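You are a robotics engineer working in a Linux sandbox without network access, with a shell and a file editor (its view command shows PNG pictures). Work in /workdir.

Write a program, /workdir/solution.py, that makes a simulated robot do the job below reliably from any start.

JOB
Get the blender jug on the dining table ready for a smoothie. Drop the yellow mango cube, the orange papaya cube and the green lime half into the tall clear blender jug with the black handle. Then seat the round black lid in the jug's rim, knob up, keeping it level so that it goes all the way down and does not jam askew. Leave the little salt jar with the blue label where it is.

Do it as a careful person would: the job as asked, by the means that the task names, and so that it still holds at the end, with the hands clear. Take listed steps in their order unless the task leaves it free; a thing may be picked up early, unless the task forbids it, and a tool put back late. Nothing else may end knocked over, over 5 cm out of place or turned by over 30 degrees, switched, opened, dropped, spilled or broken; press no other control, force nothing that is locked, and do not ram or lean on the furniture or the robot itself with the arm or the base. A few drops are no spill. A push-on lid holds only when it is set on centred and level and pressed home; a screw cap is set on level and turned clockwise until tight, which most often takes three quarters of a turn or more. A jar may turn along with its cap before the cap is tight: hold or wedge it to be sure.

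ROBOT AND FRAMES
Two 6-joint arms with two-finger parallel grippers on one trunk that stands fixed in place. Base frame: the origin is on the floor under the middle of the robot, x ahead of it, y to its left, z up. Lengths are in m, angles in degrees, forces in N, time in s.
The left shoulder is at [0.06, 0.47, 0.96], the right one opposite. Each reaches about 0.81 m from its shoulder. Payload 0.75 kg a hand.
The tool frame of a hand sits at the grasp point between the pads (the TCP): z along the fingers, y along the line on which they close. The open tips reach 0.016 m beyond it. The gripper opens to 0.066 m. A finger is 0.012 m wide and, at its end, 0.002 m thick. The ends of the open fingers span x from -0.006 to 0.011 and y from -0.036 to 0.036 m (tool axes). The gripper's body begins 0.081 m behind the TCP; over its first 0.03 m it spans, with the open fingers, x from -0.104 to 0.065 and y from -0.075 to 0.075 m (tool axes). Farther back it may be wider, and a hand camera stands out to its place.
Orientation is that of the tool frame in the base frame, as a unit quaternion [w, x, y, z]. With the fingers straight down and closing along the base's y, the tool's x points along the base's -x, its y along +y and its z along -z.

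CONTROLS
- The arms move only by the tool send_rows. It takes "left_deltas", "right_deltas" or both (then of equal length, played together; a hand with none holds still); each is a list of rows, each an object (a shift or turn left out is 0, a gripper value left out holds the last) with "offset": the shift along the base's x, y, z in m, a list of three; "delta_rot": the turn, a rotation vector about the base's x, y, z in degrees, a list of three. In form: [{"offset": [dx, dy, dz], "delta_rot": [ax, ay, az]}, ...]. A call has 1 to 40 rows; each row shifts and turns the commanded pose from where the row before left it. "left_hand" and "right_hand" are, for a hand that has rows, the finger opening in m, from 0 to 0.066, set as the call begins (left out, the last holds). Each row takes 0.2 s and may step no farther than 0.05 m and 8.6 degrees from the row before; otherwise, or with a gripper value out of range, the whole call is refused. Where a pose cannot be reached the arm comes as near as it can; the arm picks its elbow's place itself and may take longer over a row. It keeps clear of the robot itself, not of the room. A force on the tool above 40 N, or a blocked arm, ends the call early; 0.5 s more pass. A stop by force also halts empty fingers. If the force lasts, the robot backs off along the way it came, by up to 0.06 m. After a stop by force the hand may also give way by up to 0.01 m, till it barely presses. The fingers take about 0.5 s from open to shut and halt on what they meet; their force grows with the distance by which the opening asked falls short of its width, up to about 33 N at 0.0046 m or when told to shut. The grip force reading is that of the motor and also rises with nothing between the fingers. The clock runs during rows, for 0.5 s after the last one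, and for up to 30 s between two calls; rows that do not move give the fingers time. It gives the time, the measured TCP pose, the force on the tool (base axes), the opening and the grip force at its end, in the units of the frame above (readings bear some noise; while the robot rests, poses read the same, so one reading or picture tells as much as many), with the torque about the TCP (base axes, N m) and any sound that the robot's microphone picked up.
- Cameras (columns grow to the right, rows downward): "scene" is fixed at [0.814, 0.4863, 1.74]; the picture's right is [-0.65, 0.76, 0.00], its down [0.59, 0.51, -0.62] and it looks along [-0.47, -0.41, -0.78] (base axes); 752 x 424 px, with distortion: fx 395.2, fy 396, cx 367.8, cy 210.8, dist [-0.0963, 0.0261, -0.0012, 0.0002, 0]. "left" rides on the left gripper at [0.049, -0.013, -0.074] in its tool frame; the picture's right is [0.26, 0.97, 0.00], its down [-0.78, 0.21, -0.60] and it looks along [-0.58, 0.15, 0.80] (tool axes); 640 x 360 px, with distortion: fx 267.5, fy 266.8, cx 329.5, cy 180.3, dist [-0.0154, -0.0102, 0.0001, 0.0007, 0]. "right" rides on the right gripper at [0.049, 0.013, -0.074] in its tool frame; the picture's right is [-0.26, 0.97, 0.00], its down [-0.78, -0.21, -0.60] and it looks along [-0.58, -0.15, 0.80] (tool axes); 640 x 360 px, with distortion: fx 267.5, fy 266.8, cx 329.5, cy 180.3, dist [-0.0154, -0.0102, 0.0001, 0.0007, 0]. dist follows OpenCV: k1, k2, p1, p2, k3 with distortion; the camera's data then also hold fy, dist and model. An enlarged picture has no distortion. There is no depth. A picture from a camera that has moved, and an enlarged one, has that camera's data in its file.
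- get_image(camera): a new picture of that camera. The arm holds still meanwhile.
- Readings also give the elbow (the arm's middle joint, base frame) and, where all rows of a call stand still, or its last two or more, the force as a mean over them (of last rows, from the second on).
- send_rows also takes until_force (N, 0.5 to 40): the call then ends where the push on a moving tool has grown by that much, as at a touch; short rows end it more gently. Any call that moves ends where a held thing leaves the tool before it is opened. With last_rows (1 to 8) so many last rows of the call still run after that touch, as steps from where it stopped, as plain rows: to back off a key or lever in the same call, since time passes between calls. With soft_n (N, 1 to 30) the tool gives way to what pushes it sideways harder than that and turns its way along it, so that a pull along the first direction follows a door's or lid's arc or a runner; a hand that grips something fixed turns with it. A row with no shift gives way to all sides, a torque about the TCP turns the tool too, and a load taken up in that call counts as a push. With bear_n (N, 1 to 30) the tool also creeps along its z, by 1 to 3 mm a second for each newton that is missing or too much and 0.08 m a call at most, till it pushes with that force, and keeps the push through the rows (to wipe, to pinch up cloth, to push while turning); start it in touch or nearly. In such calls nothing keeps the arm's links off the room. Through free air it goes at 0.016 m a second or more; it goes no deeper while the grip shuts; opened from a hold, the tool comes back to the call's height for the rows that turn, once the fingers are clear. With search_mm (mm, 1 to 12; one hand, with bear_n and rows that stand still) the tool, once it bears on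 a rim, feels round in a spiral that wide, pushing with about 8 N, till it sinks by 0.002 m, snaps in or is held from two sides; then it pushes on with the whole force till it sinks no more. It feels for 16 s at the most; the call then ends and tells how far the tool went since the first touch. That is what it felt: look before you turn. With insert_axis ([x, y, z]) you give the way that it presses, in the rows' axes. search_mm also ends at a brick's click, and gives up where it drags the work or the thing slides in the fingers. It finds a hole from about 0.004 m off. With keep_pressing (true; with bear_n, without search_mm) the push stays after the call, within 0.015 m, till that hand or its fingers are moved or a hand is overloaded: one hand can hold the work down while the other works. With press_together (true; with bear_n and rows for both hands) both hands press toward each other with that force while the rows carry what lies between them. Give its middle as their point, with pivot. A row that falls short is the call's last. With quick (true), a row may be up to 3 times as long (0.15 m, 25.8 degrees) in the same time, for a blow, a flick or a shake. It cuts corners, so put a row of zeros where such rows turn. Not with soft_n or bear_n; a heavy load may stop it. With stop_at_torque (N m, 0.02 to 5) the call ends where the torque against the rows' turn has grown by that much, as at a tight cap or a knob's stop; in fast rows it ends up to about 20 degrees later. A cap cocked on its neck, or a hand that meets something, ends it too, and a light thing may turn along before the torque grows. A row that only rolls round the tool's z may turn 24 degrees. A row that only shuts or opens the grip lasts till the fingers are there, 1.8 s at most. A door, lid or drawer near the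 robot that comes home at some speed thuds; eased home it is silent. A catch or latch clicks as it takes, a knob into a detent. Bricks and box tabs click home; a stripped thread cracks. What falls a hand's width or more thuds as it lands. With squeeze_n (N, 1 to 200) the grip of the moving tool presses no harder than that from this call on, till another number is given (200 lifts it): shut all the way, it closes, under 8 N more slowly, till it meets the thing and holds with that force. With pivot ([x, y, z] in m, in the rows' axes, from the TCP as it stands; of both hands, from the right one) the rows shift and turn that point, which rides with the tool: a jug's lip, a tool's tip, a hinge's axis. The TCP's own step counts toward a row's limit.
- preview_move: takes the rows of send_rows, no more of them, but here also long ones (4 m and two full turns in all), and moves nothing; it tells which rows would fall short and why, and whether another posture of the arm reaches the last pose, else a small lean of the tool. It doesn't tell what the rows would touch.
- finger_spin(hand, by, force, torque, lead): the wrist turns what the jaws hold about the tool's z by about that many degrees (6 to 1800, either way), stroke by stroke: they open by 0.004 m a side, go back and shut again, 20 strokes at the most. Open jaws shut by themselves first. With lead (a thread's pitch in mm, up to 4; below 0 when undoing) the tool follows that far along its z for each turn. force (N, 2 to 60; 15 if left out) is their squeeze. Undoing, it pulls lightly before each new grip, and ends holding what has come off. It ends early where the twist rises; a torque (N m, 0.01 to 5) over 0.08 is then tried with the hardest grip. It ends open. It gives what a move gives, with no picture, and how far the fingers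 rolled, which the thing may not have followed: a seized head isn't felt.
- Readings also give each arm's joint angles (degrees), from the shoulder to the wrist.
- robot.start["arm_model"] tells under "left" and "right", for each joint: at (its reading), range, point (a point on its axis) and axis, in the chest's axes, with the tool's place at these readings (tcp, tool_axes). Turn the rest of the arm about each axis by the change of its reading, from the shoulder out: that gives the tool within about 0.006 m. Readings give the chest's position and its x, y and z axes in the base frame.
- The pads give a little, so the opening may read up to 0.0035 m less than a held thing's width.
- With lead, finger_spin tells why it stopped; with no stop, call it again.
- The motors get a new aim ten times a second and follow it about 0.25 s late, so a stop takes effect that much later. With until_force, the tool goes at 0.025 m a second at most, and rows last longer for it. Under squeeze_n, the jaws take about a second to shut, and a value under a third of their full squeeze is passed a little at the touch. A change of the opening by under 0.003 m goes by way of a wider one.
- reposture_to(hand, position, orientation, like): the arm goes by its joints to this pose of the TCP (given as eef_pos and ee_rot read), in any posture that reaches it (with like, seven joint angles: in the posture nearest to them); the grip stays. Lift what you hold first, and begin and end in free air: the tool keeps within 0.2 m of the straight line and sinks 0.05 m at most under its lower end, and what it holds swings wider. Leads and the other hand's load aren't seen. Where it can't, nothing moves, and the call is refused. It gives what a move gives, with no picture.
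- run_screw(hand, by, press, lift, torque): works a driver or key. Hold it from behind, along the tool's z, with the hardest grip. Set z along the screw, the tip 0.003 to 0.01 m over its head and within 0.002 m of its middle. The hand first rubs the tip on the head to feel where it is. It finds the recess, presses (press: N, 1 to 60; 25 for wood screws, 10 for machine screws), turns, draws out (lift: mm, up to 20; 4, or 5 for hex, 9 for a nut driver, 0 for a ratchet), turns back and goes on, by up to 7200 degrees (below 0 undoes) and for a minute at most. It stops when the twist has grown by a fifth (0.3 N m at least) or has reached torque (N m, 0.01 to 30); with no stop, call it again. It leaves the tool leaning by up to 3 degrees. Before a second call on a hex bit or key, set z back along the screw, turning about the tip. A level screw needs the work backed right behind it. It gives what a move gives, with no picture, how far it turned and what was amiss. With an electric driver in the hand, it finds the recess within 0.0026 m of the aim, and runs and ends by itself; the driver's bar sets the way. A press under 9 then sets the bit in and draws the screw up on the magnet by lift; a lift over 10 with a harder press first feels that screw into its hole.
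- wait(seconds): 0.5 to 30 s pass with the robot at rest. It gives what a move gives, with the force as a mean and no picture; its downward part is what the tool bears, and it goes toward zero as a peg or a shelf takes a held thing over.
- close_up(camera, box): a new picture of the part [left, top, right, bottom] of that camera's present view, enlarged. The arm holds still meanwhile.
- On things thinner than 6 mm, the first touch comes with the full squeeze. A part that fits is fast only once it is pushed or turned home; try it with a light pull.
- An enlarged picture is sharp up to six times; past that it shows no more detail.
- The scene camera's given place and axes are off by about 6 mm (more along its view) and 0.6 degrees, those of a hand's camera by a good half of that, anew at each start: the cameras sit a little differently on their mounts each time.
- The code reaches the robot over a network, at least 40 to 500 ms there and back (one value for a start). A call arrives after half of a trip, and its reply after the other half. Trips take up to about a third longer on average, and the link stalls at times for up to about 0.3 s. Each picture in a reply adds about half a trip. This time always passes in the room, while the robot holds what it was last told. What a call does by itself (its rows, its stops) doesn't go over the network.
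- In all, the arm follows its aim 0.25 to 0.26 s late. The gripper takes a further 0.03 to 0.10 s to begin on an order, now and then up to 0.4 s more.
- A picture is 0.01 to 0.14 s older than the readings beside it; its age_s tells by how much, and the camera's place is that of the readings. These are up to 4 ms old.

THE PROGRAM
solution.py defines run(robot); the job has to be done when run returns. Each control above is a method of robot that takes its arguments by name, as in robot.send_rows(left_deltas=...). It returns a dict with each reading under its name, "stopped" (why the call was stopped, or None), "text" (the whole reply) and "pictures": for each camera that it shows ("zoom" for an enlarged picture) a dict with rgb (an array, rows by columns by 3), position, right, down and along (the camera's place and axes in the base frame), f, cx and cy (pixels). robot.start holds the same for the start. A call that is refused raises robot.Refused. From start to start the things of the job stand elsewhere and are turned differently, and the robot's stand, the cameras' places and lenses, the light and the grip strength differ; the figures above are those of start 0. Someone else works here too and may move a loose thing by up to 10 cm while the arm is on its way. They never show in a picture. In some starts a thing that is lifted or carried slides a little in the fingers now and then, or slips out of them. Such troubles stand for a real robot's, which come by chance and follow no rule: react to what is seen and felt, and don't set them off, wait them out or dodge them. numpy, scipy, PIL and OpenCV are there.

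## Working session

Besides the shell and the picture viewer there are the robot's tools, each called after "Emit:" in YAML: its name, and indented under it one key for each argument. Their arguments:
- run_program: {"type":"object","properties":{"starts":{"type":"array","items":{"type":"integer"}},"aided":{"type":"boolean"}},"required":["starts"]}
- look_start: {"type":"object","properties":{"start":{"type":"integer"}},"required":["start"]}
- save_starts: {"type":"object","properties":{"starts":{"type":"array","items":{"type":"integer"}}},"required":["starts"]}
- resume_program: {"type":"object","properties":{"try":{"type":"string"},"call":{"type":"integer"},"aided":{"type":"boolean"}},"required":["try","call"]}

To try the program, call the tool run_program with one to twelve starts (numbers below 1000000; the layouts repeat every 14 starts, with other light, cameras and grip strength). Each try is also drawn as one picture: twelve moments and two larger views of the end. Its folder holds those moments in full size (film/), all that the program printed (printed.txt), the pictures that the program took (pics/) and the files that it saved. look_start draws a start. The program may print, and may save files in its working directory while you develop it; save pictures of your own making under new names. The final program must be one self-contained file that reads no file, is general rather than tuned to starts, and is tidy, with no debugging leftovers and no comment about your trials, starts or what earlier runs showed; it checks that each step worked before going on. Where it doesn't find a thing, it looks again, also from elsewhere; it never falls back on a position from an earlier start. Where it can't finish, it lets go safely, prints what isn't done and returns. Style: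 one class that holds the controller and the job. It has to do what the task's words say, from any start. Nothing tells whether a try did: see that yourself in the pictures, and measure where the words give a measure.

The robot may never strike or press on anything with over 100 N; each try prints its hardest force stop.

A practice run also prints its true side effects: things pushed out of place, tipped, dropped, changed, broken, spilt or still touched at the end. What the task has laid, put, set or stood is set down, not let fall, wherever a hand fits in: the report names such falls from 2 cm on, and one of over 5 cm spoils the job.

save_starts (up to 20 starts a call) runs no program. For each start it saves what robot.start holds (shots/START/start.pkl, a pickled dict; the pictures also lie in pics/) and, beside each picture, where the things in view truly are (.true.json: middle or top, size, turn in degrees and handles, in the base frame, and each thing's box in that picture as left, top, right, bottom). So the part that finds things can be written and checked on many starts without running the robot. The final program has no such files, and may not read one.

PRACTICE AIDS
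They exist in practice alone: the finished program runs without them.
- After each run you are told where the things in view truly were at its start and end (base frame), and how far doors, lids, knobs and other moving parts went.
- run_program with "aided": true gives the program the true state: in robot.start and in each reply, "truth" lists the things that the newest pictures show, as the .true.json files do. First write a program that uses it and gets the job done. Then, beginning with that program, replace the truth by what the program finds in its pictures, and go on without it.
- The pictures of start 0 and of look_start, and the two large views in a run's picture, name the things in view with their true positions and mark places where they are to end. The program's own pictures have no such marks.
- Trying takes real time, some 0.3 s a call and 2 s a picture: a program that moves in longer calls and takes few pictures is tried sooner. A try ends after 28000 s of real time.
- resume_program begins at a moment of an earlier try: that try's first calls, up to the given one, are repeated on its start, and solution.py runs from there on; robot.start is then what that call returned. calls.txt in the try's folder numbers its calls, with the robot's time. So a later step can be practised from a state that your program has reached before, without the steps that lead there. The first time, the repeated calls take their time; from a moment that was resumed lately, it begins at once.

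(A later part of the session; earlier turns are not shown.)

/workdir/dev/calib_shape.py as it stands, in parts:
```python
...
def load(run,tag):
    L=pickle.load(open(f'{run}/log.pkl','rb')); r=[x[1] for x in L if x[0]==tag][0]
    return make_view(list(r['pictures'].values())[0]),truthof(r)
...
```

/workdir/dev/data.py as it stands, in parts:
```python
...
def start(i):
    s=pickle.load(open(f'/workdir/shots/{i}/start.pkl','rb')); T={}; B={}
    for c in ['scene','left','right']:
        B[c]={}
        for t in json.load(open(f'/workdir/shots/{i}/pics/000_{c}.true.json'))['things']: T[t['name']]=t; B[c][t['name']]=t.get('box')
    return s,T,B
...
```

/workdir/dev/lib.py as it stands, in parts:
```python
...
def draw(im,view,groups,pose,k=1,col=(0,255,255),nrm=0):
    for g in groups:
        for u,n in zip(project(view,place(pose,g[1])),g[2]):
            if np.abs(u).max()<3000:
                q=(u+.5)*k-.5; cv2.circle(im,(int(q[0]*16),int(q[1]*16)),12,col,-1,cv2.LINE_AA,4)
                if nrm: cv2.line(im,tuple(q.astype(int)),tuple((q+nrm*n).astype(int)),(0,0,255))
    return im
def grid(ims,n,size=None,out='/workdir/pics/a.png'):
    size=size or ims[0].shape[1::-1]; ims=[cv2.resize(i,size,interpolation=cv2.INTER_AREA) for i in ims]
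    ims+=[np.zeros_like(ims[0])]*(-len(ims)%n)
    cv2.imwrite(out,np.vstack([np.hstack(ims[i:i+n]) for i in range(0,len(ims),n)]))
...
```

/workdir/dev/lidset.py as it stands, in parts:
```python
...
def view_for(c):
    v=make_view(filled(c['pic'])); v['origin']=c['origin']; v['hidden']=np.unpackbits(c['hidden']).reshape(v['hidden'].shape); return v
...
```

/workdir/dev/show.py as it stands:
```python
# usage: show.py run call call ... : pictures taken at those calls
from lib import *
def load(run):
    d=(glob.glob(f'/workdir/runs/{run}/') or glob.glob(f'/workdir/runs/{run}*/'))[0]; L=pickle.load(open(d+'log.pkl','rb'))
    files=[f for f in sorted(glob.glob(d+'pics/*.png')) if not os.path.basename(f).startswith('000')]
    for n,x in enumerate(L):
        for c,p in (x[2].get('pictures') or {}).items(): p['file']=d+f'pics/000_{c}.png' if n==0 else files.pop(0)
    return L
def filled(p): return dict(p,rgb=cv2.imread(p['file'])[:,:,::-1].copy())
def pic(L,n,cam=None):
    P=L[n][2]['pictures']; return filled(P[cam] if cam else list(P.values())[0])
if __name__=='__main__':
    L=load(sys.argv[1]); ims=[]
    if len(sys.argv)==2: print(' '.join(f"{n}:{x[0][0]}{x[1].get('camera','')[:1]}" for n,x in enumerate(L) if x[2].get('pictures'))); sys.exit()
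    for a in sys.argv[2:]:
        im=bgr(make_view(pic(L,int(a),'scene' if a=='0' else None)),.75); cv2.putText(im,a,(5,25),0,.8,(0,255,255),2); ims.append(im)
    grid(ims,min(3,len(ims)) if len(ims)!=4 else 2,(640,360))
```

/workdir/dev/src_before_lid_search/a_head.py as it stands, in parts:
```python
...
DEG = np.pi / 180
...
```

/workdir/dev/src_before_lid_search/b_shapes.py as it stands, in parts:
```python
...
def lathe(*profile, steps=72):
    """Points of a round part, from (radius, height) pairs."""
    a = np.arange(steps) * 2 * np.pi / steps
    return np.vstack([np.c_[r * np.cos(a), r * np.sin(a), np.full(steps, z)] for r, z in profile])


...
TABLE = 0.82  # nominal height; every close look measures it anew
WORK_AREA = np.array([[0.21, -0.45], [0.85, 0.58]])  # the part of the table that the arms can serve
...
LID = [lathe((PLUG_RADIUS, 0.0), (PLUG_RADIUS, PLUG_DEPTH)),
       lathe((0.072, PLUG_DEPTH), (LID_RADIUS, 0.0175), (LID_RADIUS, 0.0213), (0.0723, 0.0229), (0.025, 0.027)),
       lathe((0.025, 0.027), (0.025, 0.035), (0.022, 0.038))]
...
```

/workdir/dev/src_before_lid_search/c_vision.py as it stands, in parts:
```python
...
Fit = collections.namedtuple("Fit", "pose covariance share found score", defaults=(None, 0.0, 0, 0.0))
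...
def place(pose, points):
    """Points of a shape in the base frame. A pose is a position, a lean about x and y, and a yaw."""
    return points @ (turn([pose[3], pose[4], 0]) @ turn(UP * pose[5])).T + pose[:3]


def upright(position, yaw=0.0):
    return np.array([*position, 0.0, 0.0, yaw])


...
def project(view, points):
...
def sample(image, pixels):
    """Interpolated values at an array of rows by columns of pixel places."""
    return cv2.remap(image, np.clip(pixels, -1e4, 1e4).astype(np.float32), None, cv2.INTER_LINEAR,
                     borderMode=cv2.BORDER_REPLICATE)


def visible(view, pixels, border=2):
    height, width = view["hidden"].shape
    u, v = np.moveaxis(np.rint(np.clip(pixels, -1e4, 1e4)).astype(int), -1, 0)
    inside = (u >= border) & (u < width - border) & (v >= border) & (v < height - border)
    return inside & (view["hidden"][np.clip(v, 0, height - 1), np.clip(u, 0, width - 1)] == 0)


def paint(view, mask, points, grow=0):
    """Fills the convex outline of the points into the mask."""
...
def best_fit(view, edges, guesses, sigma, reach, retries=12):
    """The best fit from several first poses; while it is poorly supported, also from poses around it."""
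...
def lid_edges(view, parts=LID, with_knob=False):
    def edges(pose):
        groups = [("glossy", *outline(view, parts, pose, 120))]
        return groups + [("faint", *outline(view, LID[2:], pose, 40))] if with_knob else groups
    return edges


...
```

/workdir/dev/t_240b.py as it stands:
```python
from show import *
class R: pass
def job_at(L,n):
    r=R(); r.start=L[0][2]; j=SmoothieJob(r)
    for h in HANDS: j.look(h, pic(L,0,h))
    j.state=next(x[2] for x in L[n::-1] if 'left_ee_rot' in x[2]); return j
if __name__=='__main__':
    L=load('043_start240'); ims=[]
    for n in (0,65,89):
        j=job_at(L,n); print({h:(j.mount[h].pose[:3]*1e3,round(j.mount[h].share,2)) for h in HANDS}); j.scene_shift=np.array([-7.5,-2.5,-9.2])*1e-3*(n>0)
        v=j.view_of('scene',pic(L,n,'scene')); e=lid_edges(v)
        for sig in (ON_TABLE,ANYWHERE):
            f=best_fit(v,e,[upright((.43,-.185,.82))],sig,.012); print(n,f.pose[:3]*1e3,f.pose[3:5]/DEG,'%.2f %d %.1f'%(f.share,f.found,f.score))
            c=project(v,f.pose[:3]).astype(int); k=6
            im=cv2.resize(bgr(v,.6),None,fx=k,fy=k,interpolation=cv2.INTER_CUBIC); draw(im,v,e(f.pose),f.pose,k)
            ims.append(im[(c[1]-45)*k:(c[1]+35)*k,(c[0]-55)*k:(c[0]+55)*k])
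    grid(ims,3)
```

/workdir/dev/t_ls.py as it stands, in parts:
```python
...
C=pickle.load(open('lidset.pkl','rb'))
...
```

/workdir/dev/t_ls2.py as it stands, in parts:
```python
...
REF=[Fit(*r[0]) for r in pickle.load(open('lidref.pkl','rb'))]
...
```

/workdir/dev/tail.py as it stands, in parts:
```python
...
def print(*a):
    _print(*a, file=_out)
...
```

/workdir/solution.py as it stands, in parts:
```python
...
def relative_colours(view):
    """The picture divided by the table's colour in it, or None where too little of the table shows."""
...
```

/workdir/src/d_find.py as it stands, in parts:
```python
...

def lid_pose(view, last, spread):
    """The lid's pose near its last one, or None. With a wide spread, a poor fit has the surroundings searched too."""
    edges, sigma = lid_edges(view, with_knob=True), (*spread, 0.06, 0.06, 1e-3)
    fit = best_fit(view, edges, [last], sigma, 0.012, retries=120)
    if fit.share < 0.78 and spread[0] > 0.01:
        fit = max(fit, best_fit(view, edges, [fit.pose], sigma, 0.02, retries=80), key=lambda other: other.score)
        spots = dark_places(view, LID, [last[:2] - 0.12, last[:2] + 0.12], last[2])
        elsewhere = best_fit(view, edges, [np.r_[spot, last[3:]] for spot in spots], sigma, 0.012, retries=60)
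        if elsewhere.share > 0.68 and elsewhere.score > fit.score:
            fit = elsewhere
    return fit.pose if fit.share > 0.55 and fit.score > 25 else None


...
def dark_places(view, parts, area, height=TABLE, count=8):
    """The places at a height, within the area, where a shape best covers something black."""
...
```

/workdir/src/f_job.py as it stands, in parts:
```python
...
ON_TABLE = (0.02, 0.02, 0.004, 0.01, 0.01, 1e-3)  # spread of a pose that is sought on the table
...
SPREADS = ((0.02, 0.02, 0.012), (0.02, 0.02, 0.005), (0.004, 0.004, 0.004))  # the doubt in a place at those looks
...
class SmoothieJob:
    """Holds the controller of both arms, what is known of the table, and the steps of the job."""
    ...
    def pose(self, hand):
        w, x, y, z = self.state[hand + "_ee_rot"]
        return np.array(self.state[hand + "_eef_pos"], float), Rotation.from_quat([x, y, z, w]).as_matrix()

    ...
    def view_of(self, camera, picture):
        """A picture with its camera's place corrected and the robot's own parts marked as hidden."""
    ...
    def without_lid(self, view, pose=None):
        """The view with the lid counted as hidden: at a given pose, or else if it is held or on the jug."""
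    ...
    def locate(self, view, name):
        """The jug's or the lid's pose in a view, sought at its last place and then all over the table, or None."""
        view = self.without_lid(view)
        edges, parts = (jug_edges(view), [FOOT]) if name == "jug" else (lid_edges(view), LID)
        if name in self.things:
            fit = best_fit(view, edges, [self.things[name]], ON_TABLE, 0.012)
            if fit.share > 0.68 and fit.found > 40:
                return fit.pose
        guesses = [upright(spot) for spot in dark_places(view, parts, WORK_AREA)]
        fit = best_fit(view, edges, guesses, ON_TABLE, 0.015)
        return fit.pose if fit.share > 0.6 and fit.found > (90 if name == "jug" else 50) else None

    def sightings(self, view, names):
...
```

```bash
cd /workdir/dev && cat > t_dark.py <<'EOF'
import os; os.environ['OMP_NUM_THREADS']='1'; os.environ['OPENBLAS_NUM_THREADS']='1'
from t_240b import *
import multiprocessing as mp
def darkness(view,pose):
    grey=view['log'].mean(-1); out=[]
    for ring in (lathe((0.015,0.038),(0.04,0.026),(0.06,0.024),steps=24),lathe((0.1,0.0),(0.115,0.0),steps=36)):
        px=project(view,place(pose,ring)); ok=visible(view,px); g=sample(grey,px[None])[0][ok]
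        if len(g)<8: return (np.nan,np.nan)
        out.append(g)
    return np.median(out[1])-np.median(out[0]), np.median(out[1])-np.percentile(out[0],70)
def fits(v,true):
    e=lid_edges(v); G=[upright(s) for s in dark_places(v,LID,WORK_AREA)]
    near=[g for g in G if true is not None and np.linalg.norm(g[:2]-true[:2])<.07]; far=[g for g in G if not any(g is n for n in near)]
    out=[]
    for kind,gs in (('pos',near),('neg',far)):
        for g in ([gs] if kind=='pos' else [[x] for x in gs]):
            f=best_fit(v,e,g,ON_TABLE,.015,retries=12 if kind=='pos' else 4)
            if f.pose is not None:
                k='pos' if true is not None and np.linalg.norm(f.pose[:2]-true[:2])<.03 else 'neg'
                out.append((k,f.share,f.found,*darkness(v,f.pose),*f.pose[:2]))
    return out
def work(job):
    cv2.setNumThreads(1)
    if job[0]=='shot':
        s,T,B=start(job[1]); r=R(); r.start=s; j=SmoothieJob(r)
        return [(job,)+x for x in fits(j.view_of('scene',s['pictures']['scene']),np.array(T['blender lid']['centre']))]
    L=load(job[1]); r=R(); r.start=L[0][2]; j=SmoothieJob(r); out=[]
    true=np.array(start(int(job[1].split('start')[1])%14)[1]['blender lid']['centre'])
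    grip=[n for n,x in enumerate(L) if x[1].get('squeeze_n')==200][0]
    ns=[n for n,x in enumerate(L) if 'scene' in (x[2].get('pictures') or {}) and n<grip]
    for n in ns[::5]+ns[-1:]:
        j.state=next(x[2] for x in L[n::-1] if 'left_ee_rot' in x[2])
        out+=[((job[1],n),)+x for x in fits(j.view_of('scene',pic(L,n,'scene')),true)]
    return out
if __name__=='__main__':
    jobs=[('shot',int(i)) for i in os.listdir('/workdir/shots')]+[('run',d.split('/')[-2]) for p in ('039','040','043') for d in sorted(glob.glob(f'/workdir/runs/{p}*/'))]
    with mp.Pool(2) as p: D=sum(p.map(work,jobs,1),[])
    pickle.dump(D,open('/tmp/dark.pkl','wb'))
    for k in ('pos','neg'):
        A=np.array([d[2:6] for d in D if d[1]==k and d[3]>40],float); print(k,len(A),'share found dark50 dark70\n',np.nanpercentile(A,[0,1,5,50,95,99,100],axis=0))
    print('weak pos'); [print(d[0],np.round(d[2:],2)) for d in D if d[1]=='pos' and d[2]<.63]
    print('strong neg'); [print(d[0],np.round(d[2:],2)) for d in D if d[1]=='neg' and d[2]>.4 and d[4]>.45 and d[3]>45]
EOF
time python3 t_dark.py > /tmp/dark.txt 2>&1; head -90 /tmp/dark.txt
```

```text
pos 212 share found dark50 dark70
 [[  0.51  57.     0.79  -0.1 ]
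 [  0.55  65.22   0.85   0.47]
 [  0.58  70.     1.14   0.74]
 [  0.81 100.     1.34   1.25]
 [  0.94 117.45   1.49   1.45]
 [  0.96 120.     1.57   1.54]
 [  0.96 120.     1.63   1.59]]
neg 373 share found dark50 dark70
 [[ 0.32 41.   -0.03 -0.07]
 [ 0.32 41.    0.   -0.05]
 [ 0.33 41.    0.13  0.01]
 [ 0.39 49.    0.37  0.21]
 [ 0.56 68.    1.2   0.96]
 [ 0.73 83.08  1.42  1.3 ]
 [ 0.79 95.    1.42  1.33]]
weak pos
('040_start217', 0) [ 0.56 70.    1.33  1.17  0.42 -0.2 ]
('040_start217', 19) [ 0.57 71.    1.33  1.16  0.42 -0.2 ]
('040_start217', 38) [ 0.58 72.    1.32  1.14  0.42 -0.2 ]
('040_start217', 53) [ 0.58 72.    1.33  1.15  0.42 -0.2 ]
('040_start217', 72) [ 0.58 72.    1.32  1.16  0.42 -0.2 ]
('040_start217', 72) [ 0.58 72.    1.32  1.16  0.42 -0.2 ]
('043_start240', 0) [ 0.53 67.    1.25  1.03  0.43 -0.18]
('043_start240', 16) [ 0.55 69.    1.24  1.    0.43 -0.18]
('043_start240', 41) [ 0.55 69.    1.22  1.01  0.43 -0.18]
('043_start240', 65) [ 0.51 65.    1.26  1.03  0.43 -0.18]
('043_start240', 89) [ 0.55 69.    1.23  1.02  0.43 -0.18]
('043_start240', 102) [ 0.56 71.    1.22  0.99  0.43 -0.18]
('043_start240', 107) [ 0.56 70.    1.25  1.02  0.43 -0.18]
strong neg
('shot', 46) [ 0.48 60.    0.59  0.27  0.45  0.04]
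('shot', 71) [ 0.42 52.    0.53  0.22  0.48  0.04]
('shot', 55) [ 0.58 73.    0.64  0.27  0.62  0.07]
('shot', 10) [ 0.46 57.    0.47  0.31  0.57  0.04]
('039_start173', 86) [ 0.79 95.    1.2   1.12  0.3  -0.18]
('039_start173', 86) [ 0.75 91.    1.2   1.12  0.3  -0.18]
('039_start173', 86) [ 0.79 95.    1.2   1.12  0.3  -0.18]
('039_start173', 86) [ 0.75 91.    1.2   1.12  0.3  -0.18]
('039_start187', 50) [ 0.41 51.    1.42  1.25  0.44 -0.19]
('040_start209', 50) [ 0.41 51.    0.45  0.35  0.62  0.1 ]
('040_start209', 91) [ 0.42 53.    0.51  0.29  0.62  0.12]
('040_start209', 94) [ 0.43 54.    0.51  0.28  0.62  0.12]
('040_start211', 81) [ 0.42 52.    0.45  0.22  0.47  0.06]
('040_start213', 71) [ 0.41 51.    0.55  0.39  0.56 -0.06]
('040_start214', 67) [ 0.54 68.    0.48  0.2   0.44  0.01]
('040_start214', 93) [ 0.5  62.    0.49  0.34  0.45 -0.  ]
('040_start214', 93) [ 0.5  62.    0.47  0.32  0.44  0.01]
('040_start214', 93) [ 0.5  62.    0.49  0.34  0.45 -0.  ]
('040_start214', 93) [ 0.5  62.    0.47  0.32  0.44  0.01]
('040_start216', 83) [ 0.44 55.    0.65  0.4   0.56 -0.02]
('040_start216', 83) [ 0.46 58.    0.66  0.4   0.56 -0.03]
('040_start216', 83) [ 0.44 55.    0.65  0.4   0.56 -0.02]
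('040_start216', 83) [ 0.46 58.    0.66  0.4   0.56 -0.03]
('040_start217', 0) [ 0.41 51.    0.56  0.3   0.62 -0.01]
('040_start217', 72) [ 0.49 61.    0.47  0.28  0.62 -0.01]
('040_start217', 72) [ 0.49 61.    0.47  0.28  0.62 -0.01]
('040_start223', 0) [ 0.56 50.    0.5   0.34  0.62  0.06]
('040_start223', 0) [ 0.52 48.    0.49  0.36  0.62  0.06]
('040_start223', 9) [ 0.57 71.    0.47  0.33  0.62  0.06]
('040_start223', 9) [ 0.56 70.    0.48  0.21  0.62  0.09]
('040_start223', 104) [ 0.53 66.    0.51  0.34  0.62  0.06]
('040_start223', 104) [ 0.47 59.    0.49  0.35  0.62  0.06]
('040_start223', 110) [ 0.56 70.    0.51  0.34  0.62  0.06]
('040_start223', 110) [ 0.51 64.    0.51  0.35  0.62  0.06]
('040_start237', 0) [ 0.45 56.    1.41  1.31  0.43 -0.23]
('040_start237', 9) [ 0.46 57.    1.42  1.28  0.43 -0.24]
('040_start237', 34) [ 0.44 55.    1.42  1.31  0.43 -0.23]
('040_start237', 64) [ 0.5  62.    1.42  1.33  0.43 -0.23]
('040_start237', 99) [ 0.44 55.    1.42  1.3   0.43 -0.23]
('040_start237', 103) [ 0.43 54.    1.41  1.3   0.43 -0.23]
real	1m37.683s
user	3m5.546s
sys	0m1.269s
```

```bash
cd /workdir/dev && cp lidset.pkl lidset_old.pkl && python3 - <<'EOF'
from lidset import *
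runs=[d.split('/')[-2] for p in ('040','043') for d in sorted(glob.glob(f'/workdir/runs/{p}*/'))]
import lidset
with mp.Pool(2) as p: C=sum(p.map(lidset.work,runs,1),[])
pickle.dump(pickle.load(open('lidset_old.pkl','rb'))+C,open('lidset.pkl','wb')); print(len(C))
EOF
```

```text
040_start209 5 38
040_start210 3 40
040_start211 3 16
040_start213 3 20
040_start212 6 37
040_start214 3 15
040_start215 3 16
040_start216 6 56
040_start217 5 58
040_start218 3 28
040_start223 5 26
040_start237 5 45
043_start240 5 60
55
```

```bash
cd /workdir/dev && cat > t_dark2.py <<'EOF'
from t_ls2 import *
from t_dark import darkness
D=pickle.load(open('lidcands.pkl','rb'))
truth=[r.pose for r in REF]; truth[24]=np.array([.38135,-.1967,.805,0,0,0])
V={}; rows=[]
for (i,k),c in D:
    if i not in V: V={i:view_for(C[i])}
    for n,x in c.items():
        f=Fit(*x)
        if f.pose is not None and f.share>.45 and f.score>18:
            rows.append((i,1e3*np.linalg.norm(f.pose[:3]-truth[i][:3]),f.share,f.score,*darkness(V[i],f.pose)))
A=np.array(rows)
for name,m in (('right',A[:,1]<12),('12-50',(A[:,1]>12)&(A[:,1]<50)),('far',A[:,1]>50)):
    print(name,m.sum(),'nan',np.isnan(A[m,4]).sum(),'\n',np.nanpercentile(A[m,2:],[0,2,10,50,90,98,100],axis=0))
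EOF
python3 t_dark2.py
```

```text
right 475 nan 0 
 [[  0.53  20.91  -0.49  -0.64]
 [  0.57  28.57  -0.31  -0.51]
 [  0.65  37.18  -0.02  -0.35]
 [  0.76  63.17   0.41   0.05]
 [  0.86  87.38   0.71   0.35]
 [  0.9  117.82   1.03   0.69]
 [  0.94 131.05   1.16   0.97]]
12-50 62 nan 0 
 [[ 0.46 18.24 -0.58 -1.18]
 [ 0.49 18.92 -0.52 -0.93]
 [ 0.51 20.55 -0.29 -0.7 ]
 [ 0.58 29.51  0.05 -0.21]
 [ 0.65 44.17  0.58  0.25]
 [ 0.69 47.08  0.94  0.72]
 [ 0.73 56.97  0.94  0.73]]
far 152 nan 0 
 [[ 0.45 18.02 -1.34 -1.37]
 [ 0.47 19.17 -0.69 -0.95]
 [ 0.5  22.59 -0.4  -0.77]
 [ 0.59 36.67 -0.02 -0.23]
 [ 0.68 50.18  0.58  0.31]
 [ 0.75 68.13  0.96  0.8 ]
 [ 0.82 79.21  1.04  0.92]]
```

```bash
cd /workdir && cmp solution.py dev/final_041.py && cd dev && cat > t_dark3.py <<'EOF'
from t_ls2 import *
TOP=lathe((0.015,0.038),(0.04,0.026),(0.06,0.024),steps=24)
def shade(view,pose,rel):
    px=project(view,place(pose,TOP)); ok=visible(view,px)
    if rel is None or ok.sum()<8: return (np.nan,)*3
    g=sample(rel,px[None])[0].mean(-1)[ok]
    return np.median(g),np.percentile(g,70),np.mean(g<.5)
if __name__=='__main__':
    D=pickle.load(open('lidcands.pkl','rb'))
    truth=[r.pose for r in REF]; truth[24]=np.array([.38135,-.1967,.805,0,0,0])
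    V={}; rows=[]
    for (i,k),c in D:
        if i not in V: v=view_for(C[i]); V={i:(v,relative_colours(v))}
        for n,x in c.items():
            f=Fit(*x)
            if f.pose is not None and f.share>.5 and f.score>22:
                rows.append((i,1e3*np.linalg.norm(f.pose[:3]-truth[i][:3]),f.share,f.score,*shade(V[i][0],f.pose,V[i][1])))
    A=np.array(rows)
    for name,m in (('right',A[:,1]<12),('12-50',(A[:,1]>12)&(A[:,1]<50)),('far',A[:,1]>50)):
        print(name,m.sum(),'nan',np.isnan(A[m,4]).sum(),'\n',np.nanpercentile(A[m,2:],[0,2,10,30,50,90,98,100],axis=0))
EOF
python3 t_dark3.py
```

```text
right 473 nan 0 
 [[  0.53  23.18   0.12   0.19   0.15]
 [  0.59  28.85   0.16   0.28   0.29]
 [  0.66  37.58   0.24   0.38   0.5 ]
 [  0.72  45.81   0.27   0.43   0.63]
 [  0.76  63.23   0.31   0.54   0.68]
 [  0.86  87.39   0.52   0.84   0.79]
 [  0.9  117.82   0.89   1.33   0.85]
 [  0.94 131.05   1.27   1.51   0.92]]
12-50 49 nan 0 
 [[ 0.51 23.11  0.15  0.22  0.15]
 [ 0.51 23.38  0.22  0.33  0.15]
 [ 0.52 25.16  0.23  0.36  0.23]
 [ 0.56 28.97  0.34  0.6   0.47]
 [ 0.6  30.93  0.43  0.69  0.56]
 [ 0.66 45.07  0.87  1.14  0.85]
 [ 0.69 47.6   1.15  1.33  0.87]
 [ 0.73 56.97  1.16  1.35  0.88]]
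far 126 nan 0 
 [[ 0.5  22.4   0.13  0.21  0.  ]
 [ 0.51 23.91  0.17  0.27  0.  ]
 [ 0.54 28.59  0.24  0.31  0.02]
 [ 0.56 33.77  0.32  0.55  0.11]
 [ 0.59 39.27  0.5   0.77  0.5 ]
 [ 0.68 51.05  1.31  1.8   0.9 ]
 [ 0.75 69.64  1.79  2.44  0.97]
 [ 0.82 79.21  2.43  2.67  0.99]]
```

```bash
cd /workdir/dev && cat > t_240c.py <<'EOF'
from lidset import *
C=pickle.load(open('lidset.pkl','rb')); ims=[]
for i,c in enumerate(C):
    if c['run']=='043_start240' and c['n']<112:
        v=view_for(c); e=lid_edges(v,with_knob=True)
        g=upright((.442,-.19,.818) if c['n']<100 else (.423,-.195,.806))
        f=best_fit(v,e,[g],(.01,.01,.005,.02,.02,1e-3),.006,retries=30)
        print(i,c['n'],'last',c['last'][:3]*1e3,c['last'][3:5]/DEG,'got',None if c['res'] is None else (c['res'][:3]*1e3,c['res'][3:5]/DEG),'ref',f.pose[:3]*1e3,f.pose[3:5]/DEG,'%.2f/%.0f'%(f.share,f.score))
        k=2; im=cv2.resize(bgr(v,.6),None,fx=k,fy=k,interpolation=cv2.INTER_CUBIC); draw(im,v,e(f.pose),f.pose,k)
        if c['res'] is not None: draw(im,v,e(c['res']),c['res'],k,(0,0,255))
        ims.append(im[:380,200:1150])
grid(ims,2)
EOF
python3 t_240c.py
```

```text
144 96 last [ 423.81 -181.32  820.  ] [0. 0.] got (array([ 447.89, -187.94,  821.62]), array([-1.85, 12.16])) ref [ 444.73 -193.93  819.5 ] [-0.35  0.17] 0.58/28
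145 99 last [ 447.89 -187.94  821.62] [-1.85 12.16] got None ref [ 439.39 -193.27  819.29] [-0.54  0.38] 0.55/19
146 108 last [ 433.31 -182.83  820.  ] [0. 0.] got (array([ 421.87, -193.58,  804.27]), array([1.24, 2.01])) ref [ 422.19 -193.77  803.59] [0.59 0.77] 0.59/28
147 110 last [ 421.87 -193.58  804.27] [1.24 2.01] got (array([ 423.26, -195.43,  806.97]), array([-0.25,  2.42])) ref [ 434.22 -192.4   804.66] [ 0.81 -0.13] 0.58/20
```

View /workdir/pics/a.png

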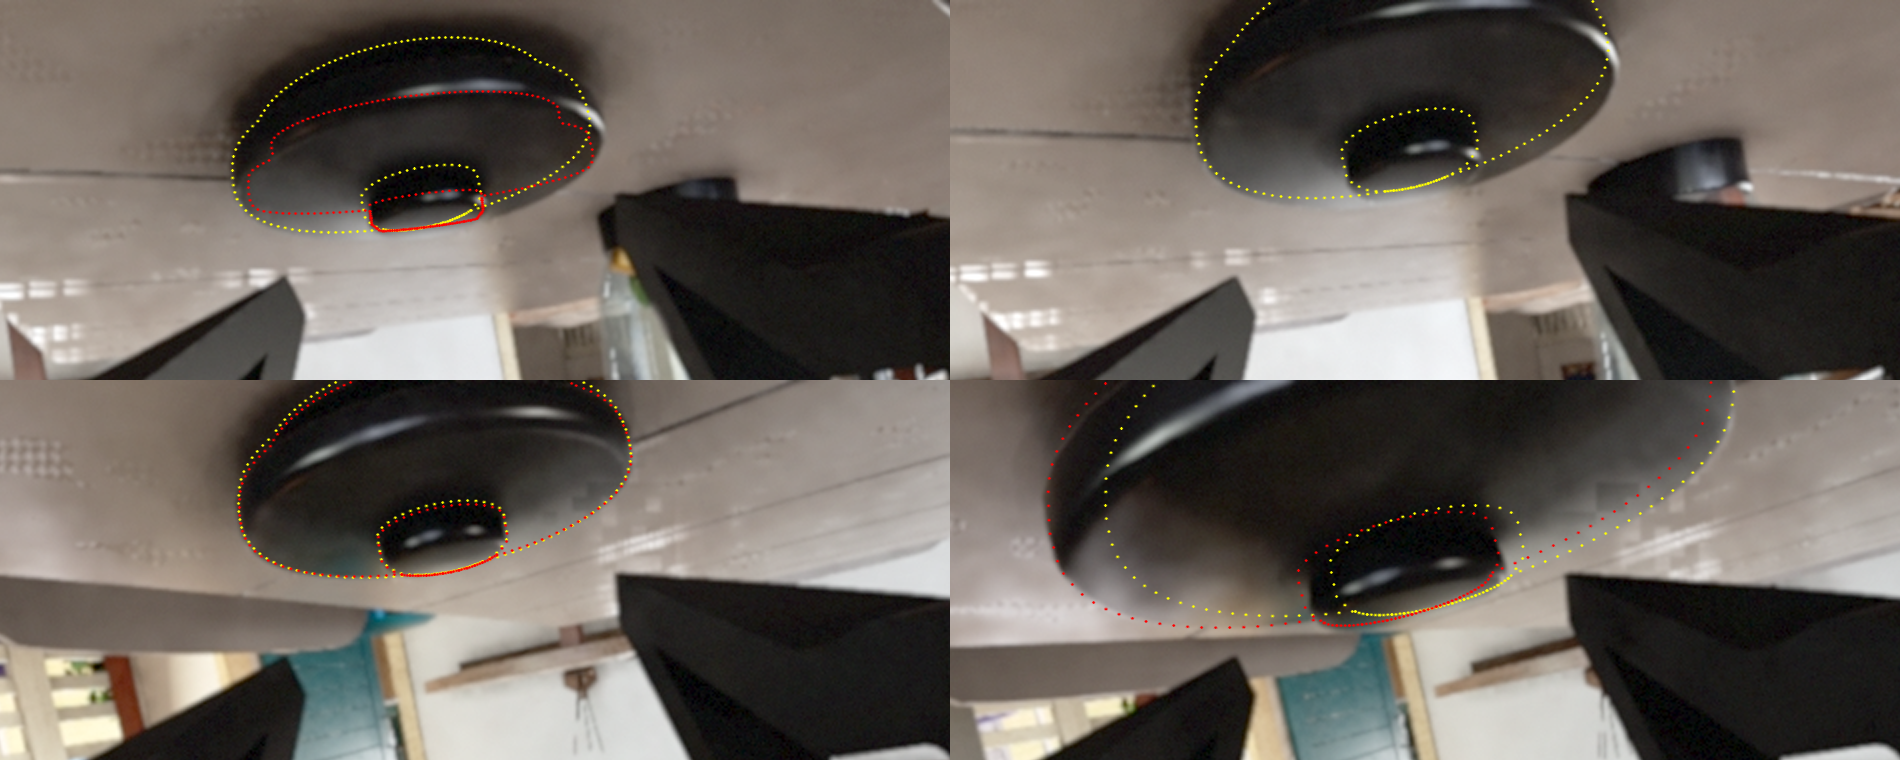

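```bash
cd /workdir/dev && cat > t_half.py <<'EOF'
from lidset import *
C=pickle.load(open('lidset.pkl','rb'))
def halved(view):
    rgb=cv2.resize(view['rgb'],None,fx=.5,fy=.5,interpolation=cv2.INTER_AREA)
    return dict(view,rgb=rgb,log=np.log(cv2.GaussianBlur(rgb,(0,0),.6)+20),hidden=view['hidden'][::2,::2].copy(),f=view['f']/2,centre=(view['centre']-.5)/2)
def cands(view,last,spread):
    edges, sigma = lid_edges(view, with_knob=True), (*spread, 0.06, 0.06, 1e-3); t=time.time()
    fit = best_fit(view, edges, [last], sigma, 0.012, retries=120); out={'near':fit}
    if fit.share<.78 and spread[0]>.01:
        out['again']=best_fit(view, edges, [fit.pose], sigma, 0.02, retries=80)
        out['wide']=best_fit(view, edges, [np.r_[s,last[3:]] for s in dark_places(view,LID,[last[:2] - 0.12, last[:2] + 0.12],last[2])], sigma, 0.012, retries=60)
    return {k:(f.pose,None,f.share,f.found,f.score) for k,f in out.items()}
def work(i):
    cv2.setNumThreads(1); c=C[i]; v=view_for(c)
    return cands(v,c['last'],c['spread']),cands(halved(v),c['last'],c['spread'])
if __name__=='__main__':
    with mp.Pool(2) as p: R=p.map(work,range(len(C)),1)
    pickle.dump(R,open('half.pkl','wb'))
EOF
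cat > t_half2.py <<'EOF'
from t_half import *
R=pickle.load(open('half.pkl','rb'))
def pick(c):
    c={k:Fit(*x) for k,x in c.items()}; f=c['near']
    if 'again' in c:
        f=max(f,c['again'],key=lambda x:x.score)
        if c['wide'].share>.68 and c['wide'].score>f.score: f=c['wide']
    return f
P=[(pick(a),pick(b)) for a,b in R]
if __name__=='__main__':
    for s in SPREADS:
        A=np.array([(a.share,a.score,b.share,b.score,1e3*np.linalg.norm(a.pose[:3]-b.pose[:3])) for c,(a,b) in zip(C,P) if c['spread']==s]); print(s,len(A),'\n',np.percentile(A,[0,5,25,50,90,100],axis=0))
    for i,(c,(a,b)) in enumerate(zip(C,P)):
        d=1e3*np.linalg.norm(a.pose[:3]-b.pose[:3])
        if d>4: print(i,c['run'],c['n'],SPREADS.index(c['spread']),'full %.2f/%.0f'%(a.share,a.score),np.round(a.pose[:3]*1e3),np.round(a.pose[3:5]/DEG),'half %.2f/%.0f'%(b.share,b.score),np.round(b.pose[:3]*1e3),np.round(b.pose[3:5]/DEG))
EOF
time python3 t_half.py && python3 t_half2.py
```

```text
Still running in the background as job /tmp/bash_jobs.1000/e44cfc554d96 (pid 8317).
```

```bash
cat /tmp/bash_jobs.1000/e44cfc554d96/stdout /tmp/bash_jobs.1000/e44cfc554d96/stderr
```

```text
(0.02, 0.02, 0.012) 52 
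 [[  0.53  28.84   0.68  61.14   0.17]
 [  0.62  38.72   0.73  65.45   0.37]
 [  0.73  57.11   0.79  78.     0.89]
 [  0.79  72.54   0.81  95.     3.26]
 [  0.89 112.93   0.86 125.16  40.2 ]
 [  0.93 142.47   0.92 148.49 171.97]]
(0.02, 0.02, 0.005) 57 
 [[  0.57  26.2    0.68  43.15   0.19]
 [  0.61  31.4    0.7   46.87   0.28]
 [  0.71  41.12   0.73  53.8    0.43]
 [  0.77  53.12   0.77  74.49   0.83]
 [  0.86  78.09   0.87  94.4   17.22]
 [  0.88  88.35   0.9  104.28 290.02]]
(0.004, 0.004, 0.004) 40 
 [[  0.6   24.11   0.56  24.29   0.2 ]
 [  0.61  26.42   0.66  41.24   0.25]
 [  0.64  33.11   0.74  63.63   0.41]
 [  0.69  45.61   0.79  73.86   0.96]
 [  0.81  72.64   0.83  87.45   2.57]
 [  0.89  81.27   0.86 103.67   4.55]]
0 039_start162 70 0 full 0.61/29 [ 453. -212.  812.] [1. 1.] half 0.82/78 [ 445. -215.  810.] [ 2. -1.]
1 039_start162 72 1 full 0.77/47 [ 451. -212.  814.] [1. 1.] half 0.76/49 [ 461. -213.  809.] [-0.  0.]
3 039_start166 74 0 full 0.80/94 [ 427. -149.  824.] [4. 2.] half 0.77/119 [ 467. -105.  811.] [1. 4.]
7 039_start167 96 0 full 0.81/61 [ 384. -197.  799.] [ 5. -3.] half 0.81/66 [ 381. -190.  800.] [ 2. -3.]
8 039_start167 102 0 full 0.78/67 [ 381. -197.  799.] [ 5. -3.] half 0.79/96 [ 381. -203.  805.] [5. 3.]
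17 039_start171 84 1 full 0.66/34 [ 488. -232.  811.] [-3.  1.] half 0.72/55 [ 498. -220.  803.] [-2.  3.]
19 039_start173 84 0 full 0.76/49 [ 300. -176.  830.] [-1.  2.] half 0.83/63 [ 297. -171.  831.] [-3.  1.]
23 039_start181 108 0 full 0.64/47 [ 376. -200.  807.] [8. 4.] half 0.76/89 [ 382. -205.  805.] [6. 5.]
24 039_start181 112 1 full 0.63/28 [ 377. -195.  806.] [ 5. -3.] half 0.82/82 [ 256. -328.  809.] [6. 4.]
31 039_start184 81 0 full 0.90/121 [ 437. -195.  825.] [ 2. -0.] half 0.80/91 [ 428. -199.  825.] [ 3. -2.]
34 039_start187 74 0 full 0.76/73 [ 371. -209.  830.] [-2.  1.] half 0.81/112 [ 373. -210.  826.] [1. 1.]
35 039_start187 76 1 full 0.72/41 [ 368. -209.  828.] [-4.  1.] half 0.71/54 [ 369. -212.  833.] [-3.  5.]
37 039_start201 81 0 full 0.71/73 [ 373. -211.  829.] [-3.  1.] half 0.81/125 [ 379. -214.  824.] [ 0. -0.]
43 035_start137 65 0 full 0.77/79 [ 470. -248.  826.] [-4. -3.] half 0.83/120 [ 472. -245.  822.] [-2. -0.]
50 035_start139 94 0 full 0.79/71 [ 379. -210.  795.] [ 5. -2.] half 0.79/73 [ 377. -206.  797.] [ 4. -1.]
51 035_start139 100 1 full 0.57/39 [ 401. -219.  795.] [13.  1.] half 0.72/81 [ 391. -219.  795.] [11.  2.]
63 035_start141 97 0 full 0.69/57 [ 431. -223.  822.] [0. 3.] half 0.75/103 [ 482. -171.  808.] [-1.  1.]
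64 035_start141 102 1 full 0.67/41 [ 446. -209.  819.] [2. 2.] half 0.74/74 [ 432. -222.  820.] [-4.  9.]
65 035_start141 104 1 full 0.67/39 [ 442. -211.  820.] [2. 2.] half 0.77/73 [ 433. -220.  823.] [-2.  6.]
72 035_start142 83 0 full 0.73/53 [ 437. -193.  827.] [ 3. -1.] half 0.76/106 [ 473. -150.  811.] [2. 2.]
78 035_start143 101 1 full 0.75/53 [ 488. -234.  811.] [-3.  1.] half 0.77/64 [ 497. -236.  807.] [-4. -1.]
80 035_start144 85 0 full 0.79/64 [ 424. -270.  820.] [2. 0.] half 0.80/72 [ 417. -272.  819.] [ 2. -3.]
83 035_start145 90 0 full 0.85/124 [ 373. -208.  831.] [-3.  1.] half 0.84/148 [ 377. -210.  827.] [-0.  0.]
89 035_start146 103 1 full 0.75/45 [ 509. -231.  817.] [1. 1.] half 0.78/54 [ 522. -234.  810.] [ 1. -0.]
96 040_start209 98 1 full 0.79/75 [ 385. -200.  804.] [ 5. -3.] half 0.77/79 [ 397. -205.  800.] [ 4. -4.]
105 040_start212 79 0 full 0.66/45 [ 436. -194.  825.] [ 2. -0.] half 0.82/84 [ 431. -197.  824.] [ 3. -2.]
123 040_start216 92 1 full 0.71/39 [ 509. -230.  816.] [1. 2.] half 0.68/45 [ 516. -220.  810.] [3. 4.]
124 040_start216 94 1 full 0.77/47 [ 509. -230.  816.] [1. 1.] half 0.72/52 [ 517. -220.  809.] [3. 3.]
126 040_start217 73 0 full 0.68/41 [ 411. -217.  814.] [-1.  0.] half 0.68/79 [ 438. -185.  802.] [-5.  8.]
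127 040_start217 75 1 full 0.62/35 [ 414. -215.  817.] [-1.  1.] half 0.73/59 [ 427. -220.  808.] [-4. -1.]
128 040_start217 78 1 full 0.75/48 [ 410. -217.  817.] [-1. -0.] half 0.70/82 [622. -20. 813.] [-2. -3.]
131 040_start218 67 0 full 0.68/44 [ 453. -212.  811.] [0. 1.] half 0.82/77 [ 444. -215.  810.] [ 2. -0.]
132 040_start218 70 1 full 0.71/41 [ 452. -212.  815.] [0. 2.] half 0.73/52 [ 462. -196.  807.] [2. 2.]
133 040_start218 72 2 full 0.68/44 [ 453. -211.  815.] [-2.  5.] half 0.75/66 [ 450. -212.  812.] [-2.  6.]
134 040_start223 108 0 full 0.86/85 [ 384. -197.  799.] [ 5. -2.] half 0.85/86 [ 382. -193.  798.] [ 2. -3.]
135 040_start223 111 0 full 0.87/104 [ 380. -199.  797.] [ 5. -2.] half 0.81/121 [ 388. -368.  828.] [ 5. -1.]
139 040_start237 104 0 full 0.65/61 [ 374. -194.  811.] [9. 4.] half 0.74/81 [ 381. -192.  812.] [ 6. -1.]
140 040_start237 107 1 full 0.71/48 [ 381. -197.  806.] [ 5. -1.] half 0.75/82 [ 270. -302.  821.] [7. 3.]
144 043_start240 96 0 full 0.61/50 [ 448. -188.  822.] [-2. 12.] half 0.72/90 [ 488. -142.  807.] [1. 2.]
146 043_start240 108 0 full 0.65/36 [ 422. -194.  804.] [1. 2.] half 0.81/73 [ 418. -192.  802.] [ 0. -1.]

real	12m38.864s
user	23m43.409s
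sys	0m1.006s
```

```bash
cd /workdir/dev && python3 - <<'EOF'
from t_half2 import *
for i,(c,(a,b)) in enumerate(zip(C,R)):
    a={k:Fit(*x) for k,x in a.items()}; f=P[i][0]; n=a['near']
    if np.linalg.norm(f.pose[:3]-n.pose[:3])>.004 or np.linalg.norm(f.pose[3:5]-n.pose[3:5])>3*DEG or np.linalg.norm(f.pose[3:5])>7.5*DEG:
        print(i,c['run'],c['n'],SPREADS.index(c['spread']),*['| %s %.2f/%.0f %s %s'%(k,x.share,x.score,np.round(x.pose[:3]*1e3),np.round(x.pose[3:5]/DEG)) for k,x in a.items()])
EOF
```

```text
7 039_start167 96 0 | near 0.55/21 [ 381. -200.  806.] [4. 2.] | again 0.81/61 [ 384. -197.  799.] [ 5. -3.] | wide 0.50/30 [ 379. -342.  813.] [ 5. -1.]
8 039_start167 102 0 | near 0.66/55 [ 378. -201.  806.] [7. 2.] | again 0.78/67 [ 381. -197.  799.] [ 5. -3.] | wide 0.52/27 [ 369. -323.  824.] [ 1. -3.]
23 039_start181 108 0 | near 0.61/42 [ 378. -202.  806.] [7. 4.] | again 0.64/47 [ 376. -200.  807.] [8. 4.] | wide 0.49/26 [ 412. -283.  809.] [ 2. -1.]
24 039_start181 112 1 | near 0.57/23 [ 379. -196.  806.] [6. 2.] | again 0.63/28 [ 377. -195.  806.] [ 5. -3.] | wide 0.62/40 [ 258. -327.  807.] [9. 0.]
25 039_start181 119 0 | near 0.71/40 [ 381. -193.  798.] [ 3. -3.] | again 0.75/44 [ 384. -198.  797.] [ 5. -3.] | wide 0.50/26 [ 369. -321.  830.] [-2.  1.]
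26 039_start181 122 0 | near 0.58/41 [ 365. -183.  817.] [-2. -2.] | again 0.81/100 [ 377. -201.  797.] [ 4. -2.] | wide 0.57/39 [ 364. -183.  817.] [-2. -2.]
27 039_start181 125 0 | near 0.70/53 [ 361. -202.  803.] [ 3. -1.] | again 0.74/66 [ 359. -205.  799.] [4. 0.] | wide 0.64/52 [ 270. -314.  819.] [ 4. -1.]
51 035_start139 100 1 | near 0.56/36 [ 402. -220.  794.] [12.  1.] | again 0.57/39 [ 401. -219.  795.] [13.  1.] | wide 0.42/17 [ 419. -310.  789.] [7. 0.]
52 035_start139 106 1 | near 0.61/40 [ 384. -202.  799.] [12.  1.] | again 0.61/41 [ 384. -201.  799.] [12.  1.] | wide 0.53/29 [ 404. -222.  795.] [12. -1.]
53 035_start139 108 1 | near 0.57/34 [ 386. -207.  804.] [10. -2.] | again 0.59/38 [ 386. -207.  804.] [ 9. -2.] | wide 0.68/41 [ 264. -283.  802.] [12. -2.]
64 035_start141 102 1 | near 0.64/36 [ 443. -211.  820.] [1. 2.] | again 0.67/41 [ 446. -209.  819.] [2. 2.] | wide 0.64/36 [ 443. -211.  820.] [1. 2.]
94 040_start209 92 0 | near 0.69/65 [ 375. -200.  810.] [8. 4.] | again 0.82/83 [ 382. -199.  800.] [ 5. -3.] | wide 0.83/85 [ 382. -199.  800.] [ 5. -3.]
121 040_start216 84 0 | near 0.67/58 [ 511. -233.  813.] [1. 2.] | again 0.71/74 [ 514. -229.  809.] [2. 4.] | wide 0.67/58 [ 511. -233.  813.] [1. 2.]
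122 040_start216 89 1 | near 0.57/24 [ 511. -227.  812.] [4. 3.] | again 0.59/26 [ 519. -218.  811.] [2. 3.] | wide 0.58/26 [ 511. -227.  812.] [4. 3.]
139 040_start237 104 0 | near 0.62/51 [ 379. -199.  809.] [7. 1.] | again 0.65/61 [ 374. -194.  811.] [9. 4.] | wide 0.55/40 [ 427. -330.  822.] [ 4. -1.]
140 040_start237 107 1 | near 0.61/30 [ 377. -195.  807.] [6. 3.] | again 0.71/48 [ 381. -197.  806.] [ 5. -1.] | wide 0.60/42 [ 250. -313.  815.] [9. 3.]
144 043_start240 96 0 | near 0.64/40 [ 438. -193.  822.] [2. 3.] | again 0.61/50 [ 448. -188.  822.] [-2. 12.] | wide 0.59/35 [ 484. -146.  807.] [ 2. -0.]
145 043_start240 99 0 | near 0.53/35 [ 437. -193.  824.] [-4. 12.] | again 0.53/35 [ 437. -193.  824.] [-5. 13.] | wide 0.52/32 [ 437. -192.  824.] [-4. 12.]
146 043_start240 108 0 | near 0.48/19 [ 424. -186.  824.] [ 3. -1.] | again 0.65/36 [ 422. -194.  804.] [1. 2.] | wide 0.59/22 [ 398. -168.  812.] [-3.  3.]
```

```bash
cd /workdir/dev && python3 - <<'EOF'
p='/workdir/src/d_find.py'; s=open(p).read()
old=s[s.index('        fit = max(fit, best_fit(view, edges, [fit.pose]'):s.index('    return fit.pose if fit.share > 0.55 and fit.score > 25')]
new='''        again = best_fit(view, edges, [fit.pose], sigma, 0.02, retries=80)
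        spots = dark_places(view, LID, [last[:2] - 0.12, last[:2] + 0.12], last[2])
        elsewhere = best_fit(view, edges, [np.r_[spot, last[3:]] for spot in spots], sigma, 0.012, retries=60)
        for other, least_share in ((again, fit.share + 0.04), (elsewhere, 0.7)):
            if other.share > least_share and other.score > fit.score:
                fit = other
'''
s=s.replace(old,new)
a='def lid_pose('
s=s.replace(a,'''def is_black(view, pose):
    """Whether the top of a lid at this pose is much darker than the table around it."""
    greys = []
    for points in (lathe((0.015, 0.038), (0.04, 0.026), (0.06, 0.024)), lathe((0.1, 0.0), (0.115, 0.0))):
        pixels = project(view, place(pose, points))
        greys.append(sample(view["log"], pixels[None])[0].mean(-1)[visible(view, pixels)])
    return min(map(len, greys)) > 20 and np.median(greys[1]) - np.median(greys[0]) > 0.75


'''+a,1)
open(p,'w').write(s)
p='/workdir/src/f_job.py'; s=open(p).read()
a='''        return fit.pose if fit.share > 0.6 and fit.found > (90 if name == "jug" else 50) else None
'''
b='''        if fit.found <= (90 if name == "jug" else 50):
            return None
        least_share = 0.6 if name == "jug" else 0.48 if is_black(view, fit.pose) else 0.66
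        return fit.pose if fit.share > least_share else None
'''
assert s.count(a)==1; open(p,'w').write(s.replace(a,b))
EOF
cat > t_loc.py <<'EOF'
from t_dark import *
def check(j,v,true):
    out=[]
    for known in (False,True):
        j.things={'lid':upright((*true[:2],TABLE))} if known else {}
        p=j.locate(v,'lid'); out.append(-1 if p is None else round(1e3*np.linalg.norm(p[:2]-true[:2])))
    # the lid hidden, as when an arm covers it: nothing should be found
    j.things={}; h=j.without_lid(v,upright((*true[:2],TABLE))); paint(h,h['hidden'],lathe((.1,0),(.1,.04))+(*true[:2],TABLE),4)
    p=j.locate(h,'lid'); out.append(None if p is None else np.round(p[:2],2))
    return out
def work2(job):
    cv2.setNumThreads(1)
    if job[0]=='shot':
        s,T,B=start(job[1]); r=R(); r.start=s; j=SmoothieJob(r)
        return [(job,*check(j,j.view_of('scene',s['pictures']['scene']),np.array(T['blender lid']['centre'])))]
    L=load(job[1]); r=R(); r.start=L[0][2]; j=SmoothieJob(r); out=[]
    true=np.array(start(int(job[1].split('start')[1])%14)[1]['blender lid']['centre'])
    grip=[n for n,x in enumerate(L) if x[1].get('squeeze_n')==200][0]
    ns=[n for n,x in enumerate(L) if 'scene' in (x[2].get('pictures') or {}) and n<grip]
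    for n in ns[::4]+ns[-1:]:
        j.state=next(x[2] for x in L[n::-1] if 'left_ee_rot' in x[2])
        out.append(((job[1],n),*check(j,j.view_of('scene',pic(L,n,'scene')),true)))
    return out
if __name__=='__main__':
    jobs=[('shot',int(i)) for i in os.listdir('/workdir/shots')]+[('run',d.split('/')[-2]) for p in ('039','040','043') for d in sorted(glob.glob(f'/workdir/runs/{p}*/'))]
    with mp.Pool(2) as p: D=sum(p.map(work2,jobs,1),[])
    print(len(D),'pictures')
    for d in D:
        if not(0<=d[1]<30 and 0<=d[2]<30) or d[3] is not None: print(d)
EOF
time python3 t_loc.py; python3 - <<'EOF'
from t_ls2 import *
D=pickle.load(open('lidcands.pkl','rb')); truth=[r.pose for r in REF]; truth[24]=np.array([.38135,-.1967,.805,0,0,0])
T=[collections.Counter(),collections.Counter()]
for (i,k),c in D:
    c={n:Fit(*x) for n,x in c.items()}; f=c['near']
    if 'again' in c:
        for o,l in ((c['again'],f.share+.04),(c['level'],.7)):
            if o.share>l and o.score>f.score: f=o
    T[k>0]['none' if not(f.share>.55 and f.score>25) else 'right' if np.linalg.norm(f.pose[:3]-truth[i][:3])<.012 else 'false']+=1
print(T)
EOF
```

```text
237 pictures
(('039_start167', 87), 19, 19, array([0.59, 0.07]))
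(('039_start173', 86), 78, 78, None)
(('039_start173', 86), 78, 78, None)
[Counter({'right': 68}), Counter({'right': 95, 'none': 32, 'false': 9})]
real	3m38.105s
user	6m47.330s
sys	0m1.850s
```

```bash
cd /workdir && cmp solution.py dev/final_041.py && cd dev && python3 - <<'EOF'
from t_dark import *
L=load('039_start167'); j=job_at(L,87); v=j.view_of('scene',pic(L,87,'scene')); true=np.array([.382,-.204])
h=j.without_lid(v,upright((*true,TABLE))); paint(h,h['hidden'],lathe((.1,0),(.1,.04))+(*true,TABLE),4)
f=best_fit(h,lid_edges(h),[upright(s) for s in dark_places(h,LID,WORK_AREA)],ON_TABLE,.015)
print(f.pose,f.share,f.found,is_black(h,f.pose),darkness(h,f.pose))
EOF
grep -n "def locate" -A32 ../src/f_job.py
```

```text
[ 0.59  0.07  0.82  0.   -0.    0.  ] 0.7261904761904762 61 False (np.float32(0.23130703), np.float32(0.17960262))
379:    def locate(self, view, name):
380-        """The jug's or the lid's pose in a view, sought at its last place and then all over the table, or None."""
381-        view = self.without_lid(view)
382-        edges, parts = (jug_edges(view), [FOOT]) if name == "jug" else (lid_edges(view), LID)
383-        if name in self.things:
384-            fit = best_fit(view, edges, [self.things[name]], ON_TABLE, 0.012)
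385-            if fit.share > 0.68 and fit.found > 40:
386-                return fit.pose
387-        guesses = [upright(spot) for spot in dark_places(view, parts, WORK_AREA)]
388-        fit = best_fit(view, edges, guesses, ON_TABLE, 0.015)
389-        if fit.found <= (90 if name == "jug" else 50):
390-            return None
391-        least_share = 0.6 if name == "jug" else 0.48 if is_black(view, fit.pose) else 0.66
392-        return fit.pose if fit.share > least_share else None
393-
394-    def sightings(self, view, names):
395-        """The poses of the named things that a view shows on the table. Notes the fruit that it shows in the jug."""
396-        found = {name: self.locate(view, name) for name in {"jug", "lid"} & {"jug", *names}}
397-        jug = self.things.get("jug") if found["jug"] is None else found["jug"]
398-        found = {name: standing(pose) for name, pose in found.items() if pose is not None and name in names}
399-        for name, middle in colour_patches(view):
400-            if name in names and name not in found and (jug is None or not is_in_jug(view, middle, jug)):
401-                found[name] = standing(middle)
402-        if jug is not None:
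403-            self.note_contents(view, jug, names - set(found))
404-        return found
405-
406-    def note_contents(self, view, jug, names):
407-        for name, middle in colour_patches(view, 0.35):
408-            name = "mango" if name == "salt" else name  # the glass can pass for the salt jar's body
409-            if name in names and not self.knows(name) and is_in_jug(view, middle, jug):
410-                self.in_jug.add(name)
411-                self.things.pop(name, None)
```

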